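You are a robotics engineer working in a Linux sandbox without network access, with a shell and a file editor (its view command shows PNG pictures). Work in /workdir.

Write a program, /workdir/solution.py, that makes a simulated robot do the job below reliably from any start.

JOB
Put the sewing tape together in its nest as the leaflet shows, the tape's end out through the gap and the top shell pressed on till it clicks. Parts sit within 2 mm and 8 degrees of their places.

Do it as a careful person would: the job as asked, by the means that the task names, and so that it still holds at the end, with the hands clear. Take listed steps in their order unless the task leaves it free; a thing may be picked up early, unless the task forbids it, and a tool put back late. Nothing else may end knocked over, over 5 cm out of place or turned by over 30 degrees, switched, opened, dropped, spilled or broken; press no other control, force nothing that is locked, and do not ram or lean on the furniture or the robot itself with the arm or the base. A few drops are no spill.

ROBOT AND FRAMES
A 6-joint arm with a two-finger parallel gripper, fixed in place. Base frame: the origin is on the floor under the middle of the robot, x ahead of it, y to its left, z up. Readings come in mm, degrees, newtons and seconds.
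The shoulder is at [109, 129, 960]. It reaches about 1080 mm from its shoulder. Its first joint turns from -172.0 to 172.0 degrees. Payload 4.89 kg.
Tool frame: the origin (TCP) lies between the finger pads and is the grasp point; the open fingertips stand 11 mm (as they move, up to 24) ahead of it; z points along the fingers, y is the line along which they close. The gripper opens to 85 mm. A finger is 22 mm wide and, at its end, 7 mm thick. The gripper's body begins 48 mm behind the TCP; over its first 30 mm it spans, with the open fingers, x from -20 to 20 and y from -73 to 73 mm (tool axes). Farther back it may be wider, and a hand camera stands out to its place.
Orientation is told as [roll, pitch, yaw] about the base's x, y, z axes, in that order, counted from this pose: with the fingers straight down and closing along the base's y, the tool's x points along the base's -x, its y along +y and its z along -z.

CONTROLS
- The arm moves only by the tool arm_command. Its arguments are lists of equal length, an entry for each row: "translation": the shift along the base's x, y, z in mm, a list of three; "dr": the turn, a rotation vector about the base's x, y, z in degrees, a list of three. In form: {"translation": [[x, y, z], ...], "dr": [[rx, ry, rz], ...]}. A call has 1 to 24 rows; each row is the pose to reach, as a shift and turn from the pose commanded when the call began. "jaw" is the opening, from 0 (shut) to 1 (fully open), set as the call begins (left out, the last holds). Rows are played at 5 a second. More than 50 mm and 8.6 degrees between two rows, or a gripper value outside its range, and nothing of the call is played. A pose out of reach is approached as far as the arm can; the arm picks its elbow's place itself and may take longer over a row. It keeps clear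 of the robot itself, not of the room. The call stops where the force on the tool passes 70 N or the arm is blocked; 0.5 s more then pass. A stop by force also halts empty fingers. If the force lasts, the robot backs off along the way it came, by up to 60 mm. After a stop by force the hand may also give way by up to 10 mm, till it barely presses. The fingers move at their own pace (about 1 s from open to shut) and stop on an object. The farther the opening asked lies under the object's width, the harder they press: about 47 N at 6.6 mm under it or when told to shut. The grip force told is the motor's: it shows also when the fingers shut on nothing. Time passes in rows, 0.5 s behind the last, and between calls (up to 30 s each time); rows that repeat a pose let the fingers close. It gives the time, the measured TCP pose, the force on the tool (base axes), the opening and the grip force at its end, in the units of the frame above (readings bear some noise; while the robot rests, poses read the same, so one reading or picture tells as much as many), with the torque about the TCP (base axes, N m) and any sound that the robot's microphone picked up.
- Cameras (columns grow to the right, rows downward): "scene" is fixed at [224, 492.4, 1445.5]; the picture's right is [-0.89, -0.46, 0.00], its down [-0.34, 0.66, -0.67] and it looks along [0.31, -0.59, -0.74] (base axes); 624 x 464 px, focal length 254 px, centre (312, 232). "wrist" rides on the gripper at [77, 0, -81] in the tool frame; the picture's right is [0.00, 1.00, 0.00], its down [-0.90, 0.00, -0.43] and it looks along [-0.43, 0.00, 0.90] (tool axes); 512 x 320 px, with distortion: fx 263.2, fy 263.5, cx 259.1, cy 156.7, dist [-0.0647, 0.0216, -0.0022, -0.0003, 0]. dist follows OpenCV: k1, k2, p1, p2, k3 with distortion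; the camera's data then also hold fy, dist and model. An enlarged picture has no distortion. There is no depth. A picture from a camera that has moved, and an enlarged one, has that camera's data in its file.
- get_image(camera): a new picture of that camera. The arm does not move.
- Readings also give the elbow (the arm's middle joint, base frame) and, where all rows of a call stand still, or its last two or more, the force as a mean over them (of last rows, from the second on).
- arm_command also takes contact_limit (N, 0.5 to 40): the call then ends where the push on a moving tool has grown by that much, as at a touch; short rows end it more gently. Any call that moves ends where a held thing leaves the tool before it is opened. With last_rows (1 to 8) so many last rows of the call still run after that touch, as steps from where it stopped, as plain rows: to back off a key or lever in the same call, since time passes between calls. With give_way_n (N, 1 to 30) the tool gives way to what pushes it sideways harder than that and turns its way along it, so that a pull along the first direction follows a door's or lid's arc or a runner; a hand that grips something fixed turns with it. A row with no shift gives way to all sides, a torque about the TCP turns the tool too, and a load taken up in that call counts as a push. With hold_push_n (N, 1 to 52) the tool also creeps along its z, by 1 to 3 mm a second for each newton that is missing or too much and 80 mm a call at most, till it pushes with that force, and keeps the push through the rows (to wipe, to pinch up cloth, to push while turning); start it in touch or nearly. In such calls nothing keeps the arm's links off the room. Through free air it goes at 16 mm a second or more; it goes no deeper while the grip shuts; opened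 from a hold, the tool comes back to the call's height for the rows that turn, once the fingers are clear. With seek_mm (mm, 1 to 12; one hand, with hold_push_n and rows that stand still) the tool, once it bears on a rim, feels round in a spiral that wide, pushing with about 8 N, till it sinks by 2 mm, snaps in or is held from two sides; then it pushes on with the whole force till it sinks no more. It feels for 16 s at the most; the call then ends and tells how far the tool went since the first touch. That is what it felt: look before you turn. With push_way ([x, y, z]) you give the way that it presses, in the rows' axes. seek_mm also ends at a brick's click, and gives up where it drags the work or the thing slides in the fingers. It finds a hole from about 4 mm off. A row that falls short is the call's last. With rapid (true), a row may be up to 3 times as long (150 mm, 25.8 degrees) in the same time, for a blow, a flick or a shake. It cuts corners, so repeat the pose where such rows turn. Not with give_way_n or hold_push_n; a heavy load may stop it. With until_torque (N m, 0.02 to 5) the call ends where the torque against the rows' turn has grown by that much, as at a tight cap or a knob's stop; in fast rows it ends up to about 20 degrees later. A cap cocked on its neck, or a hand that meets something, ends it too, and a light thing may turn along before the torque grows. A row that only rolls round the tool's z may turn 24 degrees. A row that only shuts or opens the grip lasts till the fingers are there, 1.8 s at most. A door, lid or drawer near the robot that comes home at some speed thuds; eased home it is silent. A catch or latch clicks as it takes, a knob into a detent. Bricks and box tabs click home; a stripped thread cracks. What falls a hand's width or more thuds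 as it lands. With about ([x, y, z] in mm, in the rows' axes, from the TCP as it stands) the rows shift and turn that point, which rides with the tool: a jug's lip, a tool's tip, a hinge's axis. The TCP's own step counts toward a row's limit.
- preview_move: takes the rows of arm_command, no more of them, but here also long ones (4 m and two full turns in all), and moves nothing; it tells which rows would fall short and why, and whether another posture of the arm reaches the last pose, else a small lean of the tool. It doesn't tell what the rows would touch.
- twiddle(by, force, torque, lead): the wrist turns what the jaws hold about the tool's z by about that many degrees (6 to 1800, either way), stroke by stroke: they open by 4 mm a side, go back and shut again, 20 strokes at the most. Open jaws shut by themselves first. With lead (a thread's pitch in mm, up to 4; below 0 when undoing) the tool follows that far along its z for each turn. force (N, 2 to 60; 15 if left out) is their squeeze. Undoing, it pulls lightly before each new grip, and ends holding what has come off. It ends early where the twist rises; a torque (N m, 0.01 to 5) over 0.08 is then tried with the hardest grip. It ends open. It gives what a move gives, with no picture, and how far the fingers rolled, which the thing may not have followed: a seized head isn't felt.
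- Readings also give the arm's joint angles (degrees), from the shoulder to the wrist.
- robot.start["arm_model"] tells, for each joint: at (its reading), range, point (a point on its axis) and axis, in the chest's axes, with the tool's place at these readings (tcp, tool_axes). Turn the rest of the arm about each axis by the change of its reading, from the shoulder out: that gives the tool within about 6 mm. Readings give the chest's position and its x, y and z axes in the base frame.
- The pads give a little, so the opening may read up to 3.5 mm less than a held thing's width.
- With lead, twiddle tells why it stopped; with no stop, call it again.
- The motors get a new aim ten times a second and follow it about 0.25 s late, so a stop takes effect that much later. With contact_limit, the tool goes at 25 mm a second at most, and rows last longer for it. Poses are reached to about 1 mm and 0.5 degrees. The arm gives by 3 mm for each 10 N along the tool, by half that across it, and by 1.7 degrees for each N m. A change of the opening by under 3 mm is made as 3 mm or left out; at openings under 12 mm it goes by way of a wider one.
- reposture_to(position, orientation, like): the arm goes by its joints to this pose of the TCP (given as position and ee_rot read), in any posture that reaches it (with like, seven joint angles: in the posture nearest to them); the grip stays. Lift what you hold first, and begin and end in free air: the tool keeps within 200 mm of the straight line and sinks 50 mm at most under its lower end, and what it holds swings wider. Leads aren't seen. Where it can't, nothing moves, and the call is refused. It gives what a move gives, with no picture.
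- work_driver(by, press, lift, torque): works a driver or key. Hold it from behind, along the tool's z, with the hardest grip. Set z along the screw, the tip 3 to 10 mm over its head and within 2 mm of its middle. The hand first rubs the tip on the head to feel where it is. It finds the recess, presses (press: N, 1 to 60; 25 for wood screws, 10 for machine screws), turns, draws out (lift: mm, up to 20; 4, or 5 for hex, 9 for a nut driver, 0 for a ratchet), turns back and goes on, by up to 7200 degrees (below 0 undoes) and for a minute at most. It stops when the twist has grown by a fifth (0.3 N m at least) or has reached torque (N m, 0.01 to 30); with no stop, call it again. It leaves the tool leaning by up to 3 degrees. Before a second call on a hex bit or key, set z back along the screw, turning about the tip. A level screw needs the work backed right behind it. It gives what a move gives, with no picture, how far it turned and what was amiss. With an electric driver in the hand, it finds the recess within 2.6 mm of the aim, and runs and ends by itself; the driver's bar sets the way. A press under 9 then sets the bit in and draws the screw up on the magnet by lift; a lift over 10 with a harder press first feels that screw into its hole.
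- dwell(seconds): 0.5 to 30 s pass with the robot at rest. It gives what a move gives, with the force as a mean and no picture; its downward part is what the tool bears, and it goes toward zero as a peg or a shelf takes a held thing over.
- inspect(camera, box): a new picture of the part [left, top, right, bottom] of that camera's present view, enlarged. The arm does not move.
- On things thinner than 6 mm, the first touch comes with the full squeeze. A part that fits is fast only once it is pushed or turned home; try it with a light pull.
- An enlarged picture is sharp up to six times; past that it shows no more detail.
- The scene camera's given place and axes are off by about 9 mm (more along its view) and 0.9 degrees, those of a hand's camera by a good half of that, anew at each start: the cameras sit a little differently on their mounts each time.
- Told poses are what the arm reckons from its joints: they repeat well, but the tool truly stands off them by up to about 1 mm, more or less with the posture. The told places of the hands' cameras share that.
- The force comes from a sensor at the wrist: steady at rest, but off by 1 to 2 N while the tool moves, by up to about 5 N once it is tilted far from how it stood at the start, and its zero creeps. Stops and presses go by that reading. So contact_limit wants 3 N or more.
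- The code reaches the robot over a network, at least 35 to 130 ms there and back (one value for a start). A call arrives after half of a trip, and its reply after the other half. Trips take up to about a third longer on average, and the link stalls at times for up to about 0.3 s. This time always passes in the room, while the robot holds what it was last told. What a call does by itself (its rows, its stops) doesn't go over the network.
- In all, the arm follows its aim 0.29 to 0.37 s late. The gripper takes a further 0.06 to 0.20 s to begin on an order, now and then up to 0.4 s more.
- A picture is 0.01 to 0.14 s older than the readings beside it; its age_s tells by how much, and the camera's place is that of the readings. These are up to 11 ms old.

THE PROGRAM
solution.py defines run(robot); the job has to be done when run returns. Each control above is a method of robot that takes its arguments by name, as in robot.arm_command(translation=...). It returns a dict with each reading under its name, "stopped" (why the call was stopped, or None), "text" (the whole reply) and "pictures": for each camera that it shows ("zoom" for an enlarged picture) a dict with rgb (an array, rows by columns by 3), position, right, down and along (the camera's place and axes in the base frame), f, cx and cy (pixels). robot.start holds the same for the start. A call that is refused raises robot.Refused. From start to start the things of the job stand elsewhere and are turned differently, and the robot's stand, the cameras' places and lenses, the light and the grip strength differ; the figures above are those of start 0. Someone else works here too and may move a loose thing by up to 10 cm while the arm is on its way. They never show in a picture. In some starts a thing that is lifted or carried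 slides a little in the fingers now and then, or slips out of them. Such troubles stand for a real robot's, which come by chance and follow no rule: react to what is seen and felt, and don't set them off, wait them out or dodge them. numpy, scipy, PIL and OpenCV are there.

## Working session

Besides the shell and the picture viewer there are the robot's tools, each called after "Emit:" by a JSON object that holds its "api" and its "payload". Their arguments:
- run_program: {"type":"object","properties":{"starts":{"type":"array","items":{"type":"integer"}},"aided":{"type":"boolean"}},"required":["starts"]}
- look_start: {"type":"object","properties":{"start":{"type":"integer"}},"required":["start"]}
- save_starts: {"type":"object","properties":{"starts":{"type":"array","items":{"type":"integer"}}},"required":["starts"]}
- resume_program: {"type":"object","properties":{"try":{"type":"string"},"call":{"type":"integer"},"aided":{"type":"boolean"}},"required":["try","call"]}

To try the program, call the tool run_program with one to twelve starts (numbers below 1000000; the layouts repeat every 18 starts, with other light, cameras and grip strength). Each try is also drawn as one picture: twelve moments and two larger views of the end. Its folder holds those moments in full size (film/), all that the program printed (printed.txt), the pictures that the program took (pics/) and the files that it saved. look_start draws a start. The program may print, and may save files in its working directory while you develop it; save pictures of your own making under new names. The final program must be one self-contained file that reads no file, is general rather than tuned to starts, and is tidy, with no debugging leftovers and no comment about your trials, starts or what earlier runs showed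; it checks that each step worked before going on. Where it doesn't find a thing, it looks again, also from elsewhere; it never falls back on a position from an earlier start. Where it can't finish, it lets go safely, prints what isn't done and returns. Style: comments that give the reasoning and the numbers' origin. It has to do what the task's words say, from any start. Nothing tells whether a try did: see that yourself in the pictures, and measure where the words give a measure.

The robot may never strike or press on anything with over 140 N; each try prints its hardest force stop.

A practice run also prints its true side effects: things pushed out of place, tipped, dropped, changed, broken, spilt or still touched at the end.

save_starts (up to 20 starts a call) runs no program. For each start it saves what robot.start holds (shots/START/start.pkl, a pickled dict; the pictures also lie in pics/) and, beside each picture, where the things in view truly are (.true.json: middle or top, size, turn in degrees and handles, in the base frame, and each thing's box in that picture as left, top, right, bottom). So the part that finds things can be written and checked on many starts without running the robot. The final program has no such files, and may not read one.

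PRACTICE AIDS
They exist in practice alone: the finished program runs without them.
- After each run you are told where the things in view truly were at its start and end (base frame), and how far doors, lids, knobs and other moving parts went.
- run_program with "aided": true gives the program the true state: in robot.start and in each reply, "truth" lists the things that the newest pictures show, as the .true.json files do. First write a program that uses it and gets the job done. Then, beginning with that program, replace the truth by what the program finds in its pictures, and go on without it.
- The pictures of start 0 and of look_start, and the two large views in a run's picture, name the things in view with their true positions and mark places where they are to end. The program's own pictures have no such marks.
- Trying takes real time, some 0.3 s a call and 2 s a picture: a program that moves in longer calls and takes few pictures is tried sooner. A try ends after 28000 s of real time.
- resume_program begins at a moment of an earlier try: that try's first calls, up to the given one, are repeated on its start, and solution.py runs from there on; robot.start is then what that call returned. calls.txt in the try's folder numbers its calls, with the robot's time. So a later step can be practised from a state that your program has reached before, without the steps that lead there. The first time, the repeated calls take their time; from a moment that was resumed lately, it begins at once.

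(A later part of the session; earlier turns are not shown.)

```bash
cd /workdir && wc -l src/*.py && cat src/c_*.py src/d_*.py src/e_*.py
```

```text
   124 src/a_geometry.py
   163 src/b_things.py
   161 src/c_arm.py
   300 src/d_vision.py
   118 src/e_survey.py
    77 src/f_eye.py
   166 src/g_bench.py
   282 src/h_finder.py
   341 src/i_handler.py
   147 src/j_fitter.py
   124 src/k_wedge.py
   124 src/l_job.py
  2127 total


# ---------------------------------------------------------------- the arm

FINGERS_DOWN = np.diag([-1.0, 1.0, -1.0, 1.0])
FULL_OPENING = 85.0
REACH = 810.0   # from the shoulder to the wrist; the stretched arm spans 817
TOUCH = 3.5     # N: just above the force reading's error in motion


def tool_pose(yaw, lean=0.0, position=(0, 0, 0)):
    """The tool turned by yaw and leaning about its closing line; a positive
    lean raises the camera."""
    return pose(position) @ spin(yaw) @ pitch(lean) @ FINGERS_DOWN


def fingertip(gap):
    """How far the fingertips stand ahead of the TCP: they swing on links of 57 mm.
    The numbers fit the heights at which they touch a flat top."""
    return 10.8 + 57.15 * (np.sqrt(1 - (gap / 114.3 - 0.095) ** 2) - 0.7615)


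def hand_boxes(gap):
    """The hand as boxes (low and high corners) in the tool frame, from side views."""
    tip, half = fingertip(gap), gap / 2
    finger = [((-11, half, tip - 38), (11, half + 7.3, tip)),           # pad
              ((-8, half, tip - 40), (8, half + 13.5, tip - 6)),        # its backing
              ((-15, half, tip - 60), (15, half + 33, tip - 30))]       # links
    other = [((lo[0], -hi[1], lo[2]), (hi[0], -lo[1], hi[2])) for lo, hi in finger]
    rest = [((-20, -75, -100), (20, 75, -45)),                          # palm
            ((-40, -40, -200), (40, 40, -92)),                          # body
            ((-60, -60, -300), (60, 60, -190)),                         # wrist
            ((35, -18, -122), (100, 18, -76)),                          # camera
            ((-56, -18, -122), (-30, 18, -76))]                         # box opposite it
    return np.array(finger + other + rest, float)


def box_corners(boxes):
    picks = np.array([(i, j, k) for i in (0, 1) for j in (0, 1) for k in (0, 1)])
    return boxes[:, picks, np.arange(3)]


def posture(tool):
    """The first joint, the last joint and the wrist's place (out and up from the
    shoulder) at a tool pose. The lengths are those of the robot's arm model."""
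    wrist = tool[:3, 3] - 242 * tool[:3, 2] - (60, 0, 960)
    first = heading(wrist) - np.degrees(np.arcsin(134 / max(np.hypot(*wrist[:2]), 134)))
    link = np.cross(tool[:3, 2], direction(first + 90))
    link /= np.linalg.norm(link)
    wrist = wrist - 100 * link
    last = heading((-link @ tool[:3, 0], link @ tool[:3, 1]))
    return first, last, (wrist @ direction(first), wrist[2])


def stretch(tool):
    return np.hypot(*posture(tool)[2])


def reachable(tool):
    """The last joint ends at 175 degrees. The wrist has to stay well above the
    fingers, or it would meet the bench."""
    _, last, (out, up) = posture(tool)
    return np.hypot(out, up) < REACH and abs(last) < 166 and 960 + up > tool[2, 3] + 80


def yaw_and_lean(tool):
    """The tool's orientation as a yaw, on the side that the last joint can turn
    through, followed by a rotation vector that is level."""
    x, y, z, w = Rotation.from_matrix((tool @ FINGERS_DOWN)[:3, :3]).as_quat()
    first, last, _ = posture(tool)
    yaw = first - last + wrap(2 * np.degrees(np.arctan2(z, w)) - first + last)
    return np.r_[yaw, rotation_vector(spin(-yaw) @ tool @ FINGERS_DOWN)]


def path(start, goal, step, turn_step=8.0):
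    """Poses that lead from start to goal in a straight line."""
    a, b = yaw_and_lean(start), yaw_and_lean(goal)
    shift = goal[:3, 3] - start[:3, 3]
    count = int(max(np.linalg.norm(shift) / step, np.linalg.norm(b - a) / turn_step)) + 1
    poses = []
    for share in np.arange(1, count + 1) / count:
        angles = a + (b - a) * share
        poses.append(pose(start[:3, 3] + shift * share) @ spin(angles[0])
                     @ pose(turn=angles[1:]) @ FINGERS_DOWN)
    return poses


def detour(start, goal, step, aside):
    """Like path, but the hand does its turning nearer to the robot, within the 740 mm that it
    reaches at any lean that is used, and by aside farther to the right, away from the leaflet."""
    near = np.minimum(min(start[:3, 3], goal[:3, 3], key=first_item), (740, np.inf, np.inf)) - (0, aside, 0)
    before, after = (shifted(tool, near - tool[:3, 3]) for tool in (start, goal))
    return path(start, before, step) + path(before, after, step) + path(after, goal, step)


def blend(a, b, share):
    """The pose that lies this share of the way from a to b."""
    result = pose(turn=share * rotation_vector(b @ inverse(a))) @ a
    result[:3, 3] = a[:3, 3] + share * (b[:3, 3] - a[:3, 3])
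    return result


class Arm:
    """Moves the tool to poses in the base frame and keeps the last readings.
    tool is the measured pose, aim the commanded one that the rows count from."""

    def __init__(self, robot):
        self.robot = robot
        self.read(robot.start)
        self.aim = self.tool

    def read(self, reply):
        self.tool = pose(reply['position'])
        self.tool[:3, :3] = Rotation.from_euler('xyz', reply['ee_rot'], degrees=True).as_matrix()
        self.tool = self.tool @ FINGERS_DOWN
        self.force = np.array(reply['ft_force'], float)
        self.gap, self.squeeze = reply['finger_gap'], reply['finger_force']
        self.heard = str(reply.get('heard') or '')
        return reply['stopped'] or ('the pose is out of reach' if 'out of reach' in reply['text'] else None)

    def play(self, poses, **options):
        """Run through the poses; returns why the arm stopped early, or None."""
        for first in range(0, len(poses), 24):
            rows, start = poses[first:first + 24], self.aim
            stopped = self.read(self.robot.arm_command(
                translation=[(row[:3, 3] - start[:3, 3]).tolist() for row in rows],
                dr=[rotation_vector(row @ inverse(start)).tolist() for row in rows], **options))
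            self.aim = rows[-1]
            if stopped:
                self.aim = self.tool
                if 'as far along' in stopped:
                    # A touch leaves the aim on the line of the rows.
                    line = rows[-1][:3, 3] - start[:3, 3]
                    self.aim = blend(start, rows[-1], (self.tool - start)[:3, 3] @ line / (line @ line))
                return stopped
        if np.linalg.norm(self.force) < 2:
            # Joint friction scatters the reading by 0.5 mm, so it corrects the aim only in part.
            self.aim = blend(self.aim, self.tool, 0.25)
        return None

    def move(self, goal, step=30.0, **options):
        return self.play(path(self.aim, goal, step) + [goal], **options)

    def shift(self, shift, step=30.0, **options):
        return self.move(shifted(self.aim, shift), step, **options)

    def nudge(self, shift):
        """A small step; the still rows behind it give a mean of the force."""
        return self.play([shifted(self.aim, shift)] * 4)

    def feel(self, shift, limit=TOUCH, step=1.0):
        """Go along a line to its end, or until the force has grown by limit."""
        return self.play(path(self.aim, shifted(self.aim, shift), step), contact_limit=limit)

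    def grip(self, gap):
        """Set the opening; the still rows give the fingers time for their stroke."""
        rows = 4 + int(abs(gap - self.gap) / 15)
        return self.play([self.aim] * rows, jaw=float(np.clip(gap / FULL_OPENING, 0, 1)))

    def rest(self, seconds=0.5):
        return self.read(self.robot.dwell(seconds=seconds))


# ---------------------------------------------------------------- pictures

def smooth(image, sigma):
    return cv2.GaussianBlur(image, (0, 0), max(sigma, 0.3))


def sample(image, pixels):
    """The picture's values at an array of pixels; outside it they are NaN."""
    rows = pixels.reshape(len(pixels), -1, 2).astype(np.float32)
    values = cv2.remap(image, rows, None, cv2.INTER_LINEAR, borderValue=(np.nan,) * 3)
    return values.reshape(pixels.shape[:-1] + image.shape[2:])


def channel(rgb, colour):
    """One channel of a picture in which things of that colour are high. Ratios
    are used, so neither exposure nor shadows matter much."""
    red, green, blue = np.moveaxis(rgb + 12, -1, 0)
    if colour == 'red':
        return 3 * (red - (green + blue) / 2) / (red + green + blue)
    if colour == 'green':
        return 4 * (green - (red + blue) / 2) / (red + green + blue)
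    return -np.log(red) if colour == 'dark' else np.log(red + green)


def linear_channel(rgb, colour):
    """The same in linear light, where the lens's blur does not shift an edge."""
    red, green, blue = np.moveaxis(smooth((rgb / 255) ** 2.2, 0.9), -1, 0)
    return {'red': red - (green + blue) / 2, 'green': green - (red + blue) / 2,
            'dark': -red}.get(colour, red + green)


def camera_frame(picture):
    frame = pose(picture['position'])
    u, _, v = np.linalg.svd(np.array([picture[k] for k in ('right', 'down', 'along')], float).T)
    frame[:3, :3] = u @ v
    return frame


class View:
    """An enlarged picture of the hand camera. error is the camera's true pose in
    its told frame. The mask is NaN where something stands in front."""

    def __init__(self, picture, error):
        self.rgb = picture['rgb'].astype(np.float32)
        self.focal = picture['f']
        self.centre = np.array([picture['cx'], picture['cy']]) - 0.5
        self.told = camera_frame(picture)
        self.camera = self.told @ error
        self.mask = np.zeros(self.rgb.shape[:2], np.float32)

    def copy(self):
        other = copy.copy(self)
        other.mask = self.mask.copy()
        return other

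    def project(self, points, camera=None):
        lens = np.array([[self.focal, 0, self.centre[0]], [0, self.focal, self.centre[1]], [0, 0, 1]])
        matrix = lens @ inverse(self.camera if camera is None else camera)[:3]
        flat = np.asarray(points, float).reshape(1, -1, 3)
        pixels = cv2.perspectiveTransform(flat, matrix) if flat.size else np.zeros(0)
        return pixels.reshape(np.shape(points)[:-1] + (2,))

    def scale(self, point):
        """Pixels per mm at a point."""
        return self.focal / ((point - self.camera[:3, 3]) @ self.camera[:3, 2])

    def sight(self, point):
        """The direction in which the camera sees a point."""
        ray = point - self.camera[:3, 3]
        return ray / np.linalg.norm(ray)

    def hide(self, points):
        """Leave out what lies behind the convex hull of these points."""
        ahead = points[transform(inverse(self.camera), points)[:, 2] > 20]
        if len(ahead):
            cv2.fillConvexPoly(self.mask, cv2.convexHull(self.project(ahead).astype(np.int32)), np.nan)

    def channel(self, colour, blur=0.9):
        return channel(smooth(self.rgb, max(blur, 0.9)), colour) + self.mask

    def shows(self, points):
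        return ~np.isnan(sample(self.mask, self.project(points)))

    def colours(self, points):
        return sample(self.rgb + self.mask[..., None], self.project(points))


# ---------------------------------------------------------------- outline fitting

def visible_edge(view, outline, frame):
    """The outline's points that form the edge in this view (in the thing's
    frame), and the edge's normals in the picture."""
    sight = view.sight(frame[:3, 3]) @ frame[:3, :3]
    grazed = (np.abs(outline.normals @ sight) < 0.044) & (abs(sight[2]) < 0.5)
    shown = np.choose(outline.sides, [True, sight[2] < 0, sight[2] > 0, grazed])
    candidates, out = outline.points[shown], outline.normals[shown]
    pixels, foot = view.project(transform(frame, candidates)), candidates[:, 0]
    tangents = np.where(outline.sides[shown, None] == BESIDE, UP, np.cross(UP, out))
    along = view.project(transform(frame, foot + 0.1 * tangents)) - pixels[:, 0]
    outward = view.project(transform(frame, foot + 0.1 * out)) - pixels[:, 0]
    normals = along[:, ::-1] * (1, -1)
    normals *= np.sign((normals * outward).sum(1))[:, None]
    normals /= np.linalg.norm(normals, axis=1)[:, None] + 1e-12
    return candidates[np.arange(len(foot)), (pixels * normals[:, None]).sum(2).argmax(1)], normals


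def contrast(image, colour, pixels, across):
    """How strongly an edge shows at these pixels. Bare wire shows as a bright
    ridge, and white things can be shaded darker than the ground."""
    inner, outer = sample(image, pixels - across), sample(image, pixels + across)
    if colour == 'wire':
        return np.maximum(sample(image, pixels) - np.maximum(inner, outer), 0)
    return np.maximum(inner - outer, 0.6 * (outer - inner)) if colour == 'white' else inner - outer


def scorer(view, outline, point, blur):
    """A function that tells how well, from 0 to 1, an outline near a point fits the
    picture at each of many shifts of a pose. blur (mm) matches the shifts' spacing."""
    scale = view.scale(point)
    image = view.channel(outline.colour, 0.4 * blur * scale)

    def scores(frame, shifts):
        points, normals = visible_edge(view, outline, frame)
        pixels = view.project(transform(frame, points) + shifts[:, None]).astype(np.float32)
        across = (normals * max(blur * scale, 1.5)).astype(np.float32)
        steps = contrast(image, outline.colour, pixels, across)
        seen = np.maximum(np.isfinite(steps).sum(1), 0.6 * len(points))
        return np.tanh(np.nan_to_num(steps) / 0.2).sum(1) / seen
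    return scores


def search(views, outline, frames, shifts, blur):
    """The best of several poses at the best of many shifts, and its score."""
    scorers = [scorer(view, outline, frames[0][:3, 3], blur) for view in views]
    table = np.array([np.mean([scores(frame, shifts) for scores in scorers], 0) for frame in frames])
    row, column = np.unravel_index(table.argmax(), table.shape)
    return shifted(frames[row], shifts[column]), float(table.max())


def find_edges(view, outline, frame, reach):
    """Look across the outline, up to reach mm each way, for the sharpest edge.
    Returns the outline's points, the edge's pixels and normals, and how many
    points were in sight."""
    points, normals = visible_edge(view, outline, frame)
    pixels, scale = view.project(transform(frame, points)), view.scale(frame[:3, 3])
    wire = outline.colour == 'wire'
    # The spring's coils lie under a millimetre apart in a picture.
    width = max((min(reach, 0.35) if wire else reach) * scale, 2.0)
    offsets = np.arange(-width, width + 0.01, 0.25)
    lines = pixels[:, None] + offsets[:, None] * normals[:, None]
    across = normals[:, None] * (0.4 * scale if wire else 1.0)
    strength = steps = contrast(view.channel(outline.colour), outline.colour, lines, across)
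    if reach < 1 and not wire:
        steps = contrast(linear_channel(view.rgb, outline.colour), outline.colour, lines, across)
    seen = np.isfinite(strength).all(1)
    best = np.nan_to_num(steps).argmax(1)
    good = seen & (best > 0) & (best < len(offsets) - 1) & (strength[np.arange(len(best)), best] > 0.025)
    return points[good], (pixels + offsets[best, None] * normals)[good], normals[good], seen.sum()


def misfit(view, edges, frame, camera=None):
    """How far (mm) the found edges lie outside the outline at this pose."""
    points, pixels, normals, _ = edges
    offsets = pixels - view.project(transform(frame, points), camera)
    return (offsets * normals).sum(1) / view.scale(frame[:3, 3])


def fit(views, outline, frame, leeway, axes=np.eye(3)):
    """Refine a pose so that the outline lies on the edges of all views.

    leeway tells how far (mm, degrees) the pose may plausibly move along and
    about the axes. Blur makes things look a little fatter or thinner, so an even
    margin is fitted too. Returns the pose and the share of the outline that
    matches in the worst view."""
    leeway = np.r_[leeway, 0.08]

    def moved(x):
        change = x * leeway
        return shifted(turned_about(frame, frame[:3, 3], axes @ change[3:6]), axes @ change[:3])

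    def errors(x):
        return [misfit(view, e, moved(x)) - x[6] * leeway[6] for view, e in zip(views, edges)]

    def cost(x):
        scaled = np.concatenate(errors(x)) / 0.1
        return np.r_[np.sign(scaled) * np.sqrt(np.log1p(scaled ** 2)), 1.5 * x]

    x = np.zeros(7)
    for reach in (1.2, 0.7, 0.45):
        edges = [find_edges(view, outline, moved(x), reach) for view in views]
        x = least_squares(cost, x, method='lm').x
    # A quarter of the spring's wire is always behind other coils or lost in glare.
    near, most = (0.13, 0.75) if outline.colour == 'wire' else (0.22, 1.0)
    shares = [np.sum(np.abs(error) < near) / max(e[3], 24) for error, e in zip(errors(x), edges)]
    return moved(x), float(min(min(shares) / most, 1.0))


# ---------------------------------------------------------------- recognising a part

# Matches of an outline: bare ground gives under 0.2, a part in plain view over 0.7,
# and one that is half hidden, deep in shadow or in another attitude about 0.5.
TRACE, FAINT, FAIR, SURE = 0.28, 0.38, 0.55, 0.68
match_of = itemgetter(1)    # of a recognised pose


def match_in(view, outline, frame):
    """How much of an outline shows in one view. Views from different places disagree
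    by the arm's own error, so the pose may give a little."""
    return fit([view], outline, frame, (1, 1, 1, 1, 1, 0))[1]


def turns_of(outline, frame):
    """The turns about its axis to try for a thing: only the spring's coils need several."""
    return [frame @ spin(angle) for angle in (range(0, 360, 60) if outline.colour == 'wire' else (0,))]


def attitudes(part, slants, point):
    """Poses of a part at these slants, in all directions, resting on a point."""
    frames = []
    for angle in slants:
        for yaw in range(0, 360, 15 if angle % 180 else 360):
            frame = spin(yaw) @ pitch(angle)
            foot = np.r_[part.middle(frame)[:2], transform(frame, part.surface())[:, 2].min()]
            frames.append(shifted(frame, point - foot))
    return frames


def recognise(views, outline, frames, reach, rises, leeway, depth=8.0):
    """Search round the poses, by reach mm sideways and within depth of several rises along
    the line of sight, then fit with this leeway in degrees. Returns the pose and the match
    from 0 to 1: the share of the outline that is there, less if its edges are faint."""
    step = float(np.clip(np.abs(outline.points[..., :2]).max() / 14, 0.35, 1.5))
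    ray = views[0].sight(frames[0][:3, 3])
    ray = ray / ray[2]
    shifts = np.vstack([level_shifts(reach, step) + ray * rise for rise in rises])
    frame, _ = search(views[:1], outline.thinned(3), frames, shifts, step)
    doubt = step
    if outline.colour == 'wire' and slant(frame) > 45:
        # Coils seen edgeways fit only at the exact heading, and hardly tell where they end.
        frames = [turned_about(each, frame[:3, 3], UP * yaw)
                  for each in turns_of(outline, frame) for yaw in range(-12, 13, 3)]
        frame, doubt = search(views[:1], outline, frames, level_shifts(3.5, 0.25), 0.3)[0], 8 * step
    rises = np.arange(-depth, depth + 0.1, 0.8)
    shifts = np.vstack([level_shifts(doubt, step / 2) + ray * rise for rise in rises])
    frame, _ = search(views, outline, turns_of(outline, frame), shifts, max(step / 2, 0.35))
    frame, share = fit(views, outline, frame, (2, 2, depth / 2, *leeway))
    if len(views) > 1:
        share = min(match_in(view, outline, frame) for view in views)
    _, score = search(views, outline, [frame], np.zeros((1, 3)), 0.35)
    return frame, share * min(score / 0.25, 1.0)


def key_angle(view, part, frame):
    """The turn of a keyed part about its axis, from the mark that it carries: the
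    lower shell's eyelet, the spool's yellow tape, the top shell's white print.
    Returns the turned pose, or None if the mark does not show."""
    radii, height, half_width, offset = {LOWER: ((28.5, 34), 5.8, 7, 180),
                                         SPOOL: ((24, 31), 9.3, 2, 0),
                                         TOP: ((12.5, 23), 15.8, 44, 180)}[part]
    angles = np.arange(0, 360, 0.5)
    points = transform(frame, direction(angles)[:, None] * np.arange(*radii, 0.25)[:, None] + UP * height)
    red, green, blue = np.moveaxis(view.rgb + 12, -1, 0)
    if part is LOWER:
        image = view.channel('red') > 0.3
    elif part is SPOOL:
        image = np.minimum(red, green) > 1.25 * blue
    else:
        # Bright strokes, under 2.5 mm wide, on a red ground.
        wider = np.ones((int(2.5 * view.scale(frame[:3, 3])) | 1,) * 2)
        image = ((cv2.morphologyEx(smooth(np.log(green), 0.7), cv2.MORPH_TOPHAT, wider) > 0.3)
                 & (cv2.morphologyEx(channel(view.rgb, 'red'), cv2.MORPH_CLOSE, wider) > 0.2))
    marks = np.nan_to_num(sample(image + view.mask, view.project(points))).mean(1)
    offsets = wrap(angles[None] - angles[:, None])
    middle = ((np.abs(offsets) <= half_width) @ marks).argmax()
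    inside = np.abs(offsets[middle]) <= half_width + 5
    total = np.cumsum(marks[inside][np.argsort(offsets[middle][inside])])
    if total[-1] < 0.25 * half_width:
        return None
    # Midway between the mark's two ends, so that uneven letters do not matter.
    ends = np.interp(np.array([0.04, 0.96]) * total[-1], total, np.sort(offsets[middle][inside]))
    return frame @ spin(angles[middle] + ends.mean() + 0.25 + offset)


def facing_view(views, frame):
    """The view that shows one of a part's faces best."""
    return max(views, key=lambda view: abs(view.sight(frame[:3, 3]) @ frame[:3, 2]))


def other_way_up(view, part, frame):
    """Whether the view shows the other face of a part than this pose would."""
    side, *rings, ratio = FACES[part]
    from_above = view.sight(frame[:3, 3]) @ frame[:3, 2] < 0
    rays, face = direction(np.arange(0, 360, 10.0))[:, None], frame @ pose(UP * 2 * part.waist * from_above)
    points = (transform(face, rays * np.arange(*radii, 0.1)[:, None]) for radii in rings)
    light, dark = (sample(view.channel('bright'), view.project(ring)) for ring in points)
    steps = light.max(1) - dark.min(1)
    shows = np.sum(steps > np.log(ratio)) > 0.45 * np.isfinite(steps).sum()
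    return shows != (from_above == (side == ABOVE))


# ---------------------------------------------------------------- finding things on the bench

MAP_STEP = 2.0
MAP_XS, MAP_YS = np.arange(200, 1300, MAP_STEP), np.arange(-350, 750, MAP_STEP)


def bench_map(views, height):
    """The views joined to one picture from above, taken as lying at this height.
    Returns the points that it shows and their colours."""
    points = grid(MAP_XS, MAP_YS, height)
    colours = np.full(points.shape, np.nan, np.float32)
    best = np.full(points.shape[:2], np.inf)
    for view in views:
        seen = view.colours(points)
        off_centre = np.abs(view.project(points) * 2 / view.mask.shape[::-1] - 1).max(-1)
        better = (off_centre < best) & np.isfinite(seen[..., 0])
        colours[better], best[better] = seen[better], off_centre[better]
    return points, colours + 8


def find_leaflet(views, height):
    """The leaflet's pose, or None. Its lower edge is the only step from the bench to
    white paper that is 420 mm long."""
    points, colours = bench_map(views, height)
    light = np.log(colours.sum(-1))
    usual, half = np.nanmedian(light), LEAFLET_WIDTH / 2 / MAP_STEP
    along = np.abs(np.arange(-half - 20, half + 21))
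    kernel = np.where(along <= half, 1, -1)[None] / (2 * half)
    middle, offsets = points.mean((0, 1)), level_shifts(600, MAP_STEP).reshape(601, 601, 3)
    best, leaflet = 0.3, None
    for yaw in range(0, 360, 2):
        turned = transform(pose(middle) @ spin(yaw), offsets)
        image = sample(light, (turned - points[0, 0])[..., :2] / MAP_STEP)
        paper, ground = np.roll(image, -2, 0), np.roll(image, 2, 0)
        steps = np.tanh(np.nan_to_num(np.minimum(paper - ground, paper - usual)).clip(0) / 0.3)
        scores = smooth(cv2.filter2D(cv2.dilate(steps, np.ones((3, 1))), -1, kernel), 1.5)
        if scores.max() > best:
            best, foot = scores.max(), turned.reshape(-1, 3)[scores.argmax()]
            leaflet = pose(foot) @ spin(yaw) @ pose(turn=(LEAFLET_SLOPE, 0, 0))
    return leaflet


def find_nest(views, height):
    """The nest's pose, from its four dark blue arcs, or None."""
    kernels = {}
    for yaw in range(0, 360, 5):
        cells = np.round(transform(spin(yaw), NEST_ARC_TOPS) / MAP_STEP).astype(int) + 20
        kernel = np.zeros((41, 41), np.float32)
        kernel[cells[:, 1], cells[:, 0]] = 1
        kernels[yaw] = kernel / kernel.sum() - 1 / kernel.size
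    best, nest, wider = 0.35, None, np.ones((9, 9))
    for view in views:
        points, colours = bench_map([view], height + PLATE_HEIGHT + 3)
        x, y, width, length = cv2.boundingRect(np.isfinite(colours[..., 0]).astype(np.uint8))
        if min(width, length) < 41:
            continue
        points, colours = points[y:y + length, x:x + width], colours[y:y + length, x:x + width]
        red, _, blue = np.moveaxis(np.log(np.nan_to_num(colours, nan=100)), -1, 0)
        arcs = np.tanh(np.minimum(cv2.morphologyEx(blue - red, cv2.MORPH_TOPHAT, wider),
                                  cv2.morphologyEx(red, cv2.MORPH_BLACKHAT, wider)) / 0.3)
        for yaw, kernel in kernels.items():
            scores = cv2.filter2D(arcs, -1, kernel)
            if scores.max() > best:
                best, nest = scores.max(), pose(points.reshape(-1, 3)[scores.argmax()] - 3 * UP) @ spin(yaw)
    return nest


def find_wood(views, height, nest):
    """Points on the tops of the wooden things. The one next to the nest is the board
    with the ring's peg, 12 mm thick; others are racks with tools up to 125 mm high."""
    points, colours = bench_map(views, height + PLATE_HEIGHT / 2)
    red, green, blue = np.moveaxis(colours / np.nanmedian(colours, (0, 1)), -1, 0)
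    wood = ((red > 1.5 * blue) & (green > 1.25 * blue)).astype(np.uint8)
    contours, _ = cv2.findContours(cv2.morphologyEx(wood, cv2.MORPH_OPEN, np.ones((5, 5))),
                                   cv2.RETR_EXTERNAL, cv2.CHAIN_APPROX_SIMPLE)
    patches = []
    for hull in map(cv2.convexHull, contours):
        if cv2.contourArea(hull) * MAP_STEP ** 2 > 1500:
            inside = cv2.fillConvexPoly(np.zeros_like(wood), hull, 1) > 0
            patches.append(points[::2, ::2][inside[::2, ::2]] * (1, 1, 0))
    patches.sort(key=lambda patch: np.hypot(*(patch.mean(0) - nest[:3, 3])[:2]))
    return np.vstack([np.zeros((0, 3))] + [patch + UP * (height + (125 if rank else PLATE_HEIGHT))
                                           for rank, patch in enumerate(patches)])


def sightings(views, part, height):
    """Places where the views show something like a part, as (score, position, line of
    sight). Each view is searched in cells within which the part's outline looks alike."""
    step = float(np.clip(part.radius / 8, 0.7, 2.0))
    shifts = level_shifts(32, step)
    outlines = (part.outline, FAR_MARKS[part]) if part in FAR_MARKS else (part.outline,)
    side = int(np.sqrt(len(shifts)))
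    centres = grid(MAP_XS[::30], MAP_YS[::30], height).reshape(-1, 3)
    found = []
    for view in views:
        size = np.array(view.mask.shape[::-1])
        cells = centres[(np.abs(view.project(centres) - size / 2) < size / 2 + 40).all(1)]
        scorers = [scorer(view, outline.thinned(3), cells.mean(0), step) for outline in outlines]
        for centre in cells:
            table = np.mean([scores(pose(centre), shifts) for scores in scorers], 0).reshape(side, side)
            peaks = np.flatnonzero((table == cv2.dilate(table, np.ones((7, 7)))) & (table > 0.12))
            found += [(table.flat[peak], centre + shifts[peak], view.sight(centre + shifts[peak]))
                      for peak in peaks]
    return found


def specks(view, height):
    """Places where anything small stands out from the plain bench, whatever its attitude,
    as (score, position). Long edges, as of a patch of sun, also show 24 mm farther on."""
    points, scale = grid(MAP_XS, MAP_YS, height), view.focal / (view.camera[2, 3] - height)
    light = channel(smooth(view.rgb, 0.9), 'bright')
    detail = smooth(np.nan_to_num(np.abs(light - smooth(light, 2 * scale)) + view.mask), 3 * scale)
    table = np.nan_to_num(sample(detail, view.project(points)))
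    scores = table - cv2.dilate(table, cv2.circle(np.zeros((25, 25), np.uint8), (12, 12), 12, 1))
    peaks = (table == cv2.dilate(table, np.ones((9, 9)))) & (scores > 0.02)
    return list(zip(scores[peaks], points[peaks]))
```

```bash
cd /workdir && cat src/f_*.py src/g_*.py
```

```text
# ---------------------------------------------------------------- the hand camera

class Eye:
    """The hand camera. error is its true pose in the frame that is told of it."""

    def __init__(self, robot, arm):
        self.robot, self.arm = robot, arm
        self.lens = robot.start['pictures']['wrist']
        self.mounts = [inverse(arm.tool) @ camera_frame(self.lens)]
        self.error = np.eye(4)
        self.doubt = 7.0    # how far the fingers may be from where a picture should show them

    @property
    def mount(self):
        """The camera's true pose in the tool frame; readings are averaged."""
        last = self.mounts[-1]
        changes = [inverse(last) @ m for m in self.mounts[1:] or self.mounts]
        mean = pose(np.mean([c[:3, 3] for c in changes], 0),
                    np.mean([rotation_vector(c) for c in changes], 0))
        return last @ mean @ self.error

    def zoom(self, point, size):
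        """An enlarged view, about size mm high, round a point."""
        arm, lens = self.arm, self.lens
        arm.rest()
        x, y, depth = transform(inverse(arm.tool @ self.mount), point)
        radius2 = (x * x + y * y) / depth ** 2
        focal = lens['f'] * (1 + lens['dist'][0] * radius2 + lens['dist'][1] * radius2 ** 2)
        full = np.array(lens['rgb'].shape[1::-1]) / 2
        # Past six times an enlargement shows nothing more.
        half = full * np.clip(size / 2 * focal / depth / full[1], 1 / 6, 1)
        middle = np.clip(np.array([x, y]) / depth * focal + (lens['cx'], lens['cy']), half, 2 * full - half)
        box = [int(round(edge)) for edge in np.r_[middle - half, middle + half]]
        picture = self.robot.inspect(camera='wrist', box=box)['pictures']['zoom']
        self.mounts.append(inverse(arm.tool) @ camera_frame(picture))
        view = View(picture, self.error)
        fingers = hand_boxes(arm.gap)[:6] + np.array([[-self.doubt], [self.doubt]])
        for corners in transform(arm.tool, box_corners(fingers)):
            view.hide(corners)
        return view

    def in_hand(self, point, size):
        """A view for measuring from the tool, free of the noise in the readings."""
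        view = self.zoom(point, size)
        view.camera = self.arm.tool @ self.mount
        return view

    def pose_for(self, point, yaw, lean, distance, ray=11.5):
        """The tool pose at which the camera sees the point from this distance, on
        a ray that is ray degrees off the tool's z: above the fingers in the picture."""
        tool = tool_pose(yaw, lean)
        sight = self.mount[:3, 3] + distance * transform(pitch(-ray), UP)
        return shifted(tool, point - transform(tool, sight))

    def calibrate(self, views, frames, top):
        """Find the camera's error and the nest's pose from views at several yaws.
        Turning shows the camera's level offset; the plate's height (top), which
        was felt, gives the rest. Returns the nest's pose and the misfit in mm."""
        edges = [find_edges(v, NEST_OUTLINE, f, 0.6) for v, f in zip(views, frames)]
        start = pose(np.r_[frames[-1][:2, 3], top]) @ spin(heading(frames[-1][:3, 0]))

        def nest(x):
            return shifted(start @ spin(x[8]), (x[6], x[7], 0))

        def errors(x):
            error = pose(x[:3], x[3:6])
            misses = [misfit(v, e, nest(x), v.told @ error) for v, e in zip(views, edges)]
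            return np.concatenate(misses) - x[9]

        # The unknowns: the camera's shift and turn, the nest's level shift and turn, and the
        # blur's margin. The mount is known to be off by about 5 mm and half a degree.
        x = least_squares(lambda x: np.r_[errors(x), x[:3] / 25, x[3:6] / 2.5], np.zeros(10),
                          loss='soft_l1', f_scale=0.3).x
        self.error, self.doubt = pose(x[:3], x[3:6]), 0.7
        return nest(x), float(np.median(np.abs(errors(x))))


# ---------------------------------------------------------------- getting about on the bench

def clearance(tool, gap, obstacles):
    """The least distance from the hand to points on the tops of other things.
    Points under the hand's lowest corner are passed over."""
    boxes = hand_boxes(gap)
    lowest = transform(tool, box_corners(boxes))[..., 2].min()
    points = transform(inverse(tool), obstacles[obstacles[:, 2] > lowest - 0.2])
    points = points[(np.abs(points[:, :2]) < 125).all(1)][:, None]
    outside = np.maximum(np.maximum(boxes[:, 0] - points, points - boxes[:, 1]), 0)
    return float(np.sqrt((outside ** 2).sum(2).min(initial=1e4)))


class Bench:
    """What is known of the bench: where things are and what is in the way."""

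    def __init__(self):
        self.height = 730.0     # a usual bench; it is measured at the nest
        self.nest = None
        self.leaflet = np.zeros((0, 3))     # points on its face
        self.wood = np.zeros((0, 3))
        self.places = {}        # the last known pose of each part
        self.seated = []

    def points(self, part):
        return transform(self.places[part], part.surface())

    def other_parts(self, without=None):
        return [self.points(part) for part in self.places if part is not without]

    def surface(self, without=None):
        """Points on the tops of all known things."""
        nest = [] if self.nest is None else [transform(self.nest, NEST_SURFACE)]
        return np.vstack([self.leaflet, self.wood] + nest + self.other_parts(without))

    def tall_things(self):
        return np.vstack([self.leaflet, self.wood[self.wood[:, 2] > self.height + 2 * PLATE_HEIGHT]])

    def stack_top(self):
        """The height of the highest point that a part has to pass on its way in."""
        return self.nest[2, 3] + max([3.9] + [part.seat + part.height for part in self.seated])

    def safe_height(self):
        """The height that clears all low things; before the survey, the leaflet too."""
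        if self.nest is None:
            return self.height + 280
        tops = [points[:, 2].max() for points in self.other_parts()]
        return max([self.height + 30, self.stack_top()] + tops) + 8

    def at_seat(self, part, frame):
        """Whether a pose is as near to the part's seat as the hand lets go of it."""
        return np.linalg.norm(frame[:3, 3] - self.nest[:3, 3] - UP * part.seat) < 4.5

    def loose(self):
        return [part for part in self.places if part not in self.seated]

    def gap(self, part, frame):
        """The level distance from the nearest point of a part to the origin of a frame."""
        return np.hypot(*(self.points(part) - frame[:3, 3]).T[:2]).min()


class Traveller:
    """Takes the hand, and what it holds, from place to place."""

    def __init__(self, robot):
        self.arm = Arm(robot)
        self.eye = Eye(robot, self.arm)
        self.bench = Bench()
        self.held = None        # the part in the hand
        self.hold = None        # its pose in the tool frame

    def lowest(self, tool, gap=None):
        """The height of the lowest point of the hand and of what it holds."""
        points = box_corners(hand_boxes(self.arm.gap if gap is None else gap)).reshape(-1, 3)
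        if self.held:
            points = np.vstack([points, transform(self.hold, self.held.surface())])
        return transform(tool, points)[:, 2].min()

    def turn_to(self, tool):
        """By how many degrees the hand has to turn to reach this pose."""
        return np.linalg.norm(yaw_and_lean(tool) - yaw_and_lean(self.arm.tool))

    def check_grip(self, stopped=None):
        """Fingers that have lost their part stop pressing, or shut altogether."""
        if self.held and (self.arm.squeeze < 3 or self.arm.gap < 2 or 'left the tool' in (stopped or '')):
            part, self.held = self.held, None
            self.bench.places[part] = pose(np.r_[(self.arm.tool @ self.hold)[:2, 3], self.bench.height])
            raise Trouble(f'the {part.name} slipped out of the fingers')

    def check(self, stopped):
        self.check_grip(stopped)
        if stopped:
            raise Trouble(f'the arm stopped: {stopped}')

    def way_to(self, goal, route):
        """Poses that lead up, along the route at a height that clears the bench's things, and down."""
        def raised(tool):
            return shifted(tool, UP * max(0.0, height - self.lowest(tool)))

        obstacles = self.bench.tall_things()
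        for height in self.bench.safe_height() + np.arange(0, 300, 25):
            start, end = raised(self.arm.aim), raised(goal)
            across = [raised(tool) for tool in route(start, end, 16 if self.held else 35)]
            if all(clearance(tool, self.arm.gap, obstacles) > 8 for tool in across):
                break
        return path(self.arm.aim, start, 15) + across + path(end, goal, 15) + [goal]

    def travel(self, goal):
        """Go to a pose; by a detour where the straight way leaves the arm's reach."""
        def overreach(way):
            return max(round(max(map(stretch, way)) - limit), 0)

        limit, ways = max(stretch(self.arm.aim), stretch(goal), REACH) + 1.5, [self.way_to(goal, path)]
        if overreach(ways[0]):
            ways += [self.way_to(goal, partial(detour, aside=aside)) for aside in (0, 100)]
        self.check(self.arm.play(min(ways, key=overreach)))

    def lower(self, depth, limit=TOUCH, step=1.0):
        """Go straight down by depth or until the force has grown by limit; tells which."""
        stopped = self.arm.feel(-UP * depth, limit, step)
        self.check_grip(stopped)
        return bool(stopped)

    def retreat(self, shift):
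        """Back off from a thing. As the last touch of the fingers goes, the arm may take
        that for a lost part and stop once on its way."""
        goal = shifted(self.arm.aim, shift)
        if self.arm.move(goal, 4.0):
            self.check(self.arm.move(goal, 4.0))

    def aim_camera(self, point, distance, yaws=None, ray=11.5, lean=11.5):
        """Bring the camera before a point, as near to the wished distance and lean as
        reach and room allow. Where lean and ray are equal, it looks straight down."""
        now = yaw_and_lean(self.arm.tool)[0]
        yaws = now + np.arange(-180, 180, 15) if yaws is None else yaws
        options = [(abs(yaw - now) / 200 + abs(other - lean) / 8 + extra / 30, yaw, other, distance + extra)
                   for yaw in yaws for other in (11.5, 0, 22, -12, 33, -24, 44) for extra in (0, 35, 80, 160)]
        obstacles = self.bench.surface()
        for _, *option in sorted(options):
            tool = self.eye.pose_for(point, *option, ray)
            # There must also be room to set the fingers to any opening.
            if (reachable(tool) and self.lowest(tool, 0) > self.bench.height + 30
                    and min(clearance(tool, gap, obstacles) for gap in (0, FULL_OPENING)) > 8):
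                return self.travel(tool)
        raise Trouble('there is no place to look from')

    def look(self, point, size, distance=150.0, **wishes):
        self.aim_camera(point, distance, **wishes)
        return self.eye.zoom(point, size)

    def feel_height(self, tool, gap, expected, doubt):
        """The height at which the fingertips, set to this opening over a level place
        (the tool's yaw and x, y), first touch something."""
        arm = self.arm
        if abs(arm.gap - gap) > 2:
            self.check(arm.shift(UP * max(0.0, expected + doubt + 12 - self.lowest(arm.aim))))
            arm.grip(gap)
        start = shifted(tool, UP * (expected + doubt + fingertip(gap) - tool[2, 3]))
        if apart(start, arm.aim) < 20 and self.turn_to(start) < 20:
            self.check(arm.move(start))
        else:
            self.travel(start)
        self.lower(2 * doubt, step=min(doubt / 8, 2.0))
        return arm.tool[2, 3] - fingertip(arm.gap)
```

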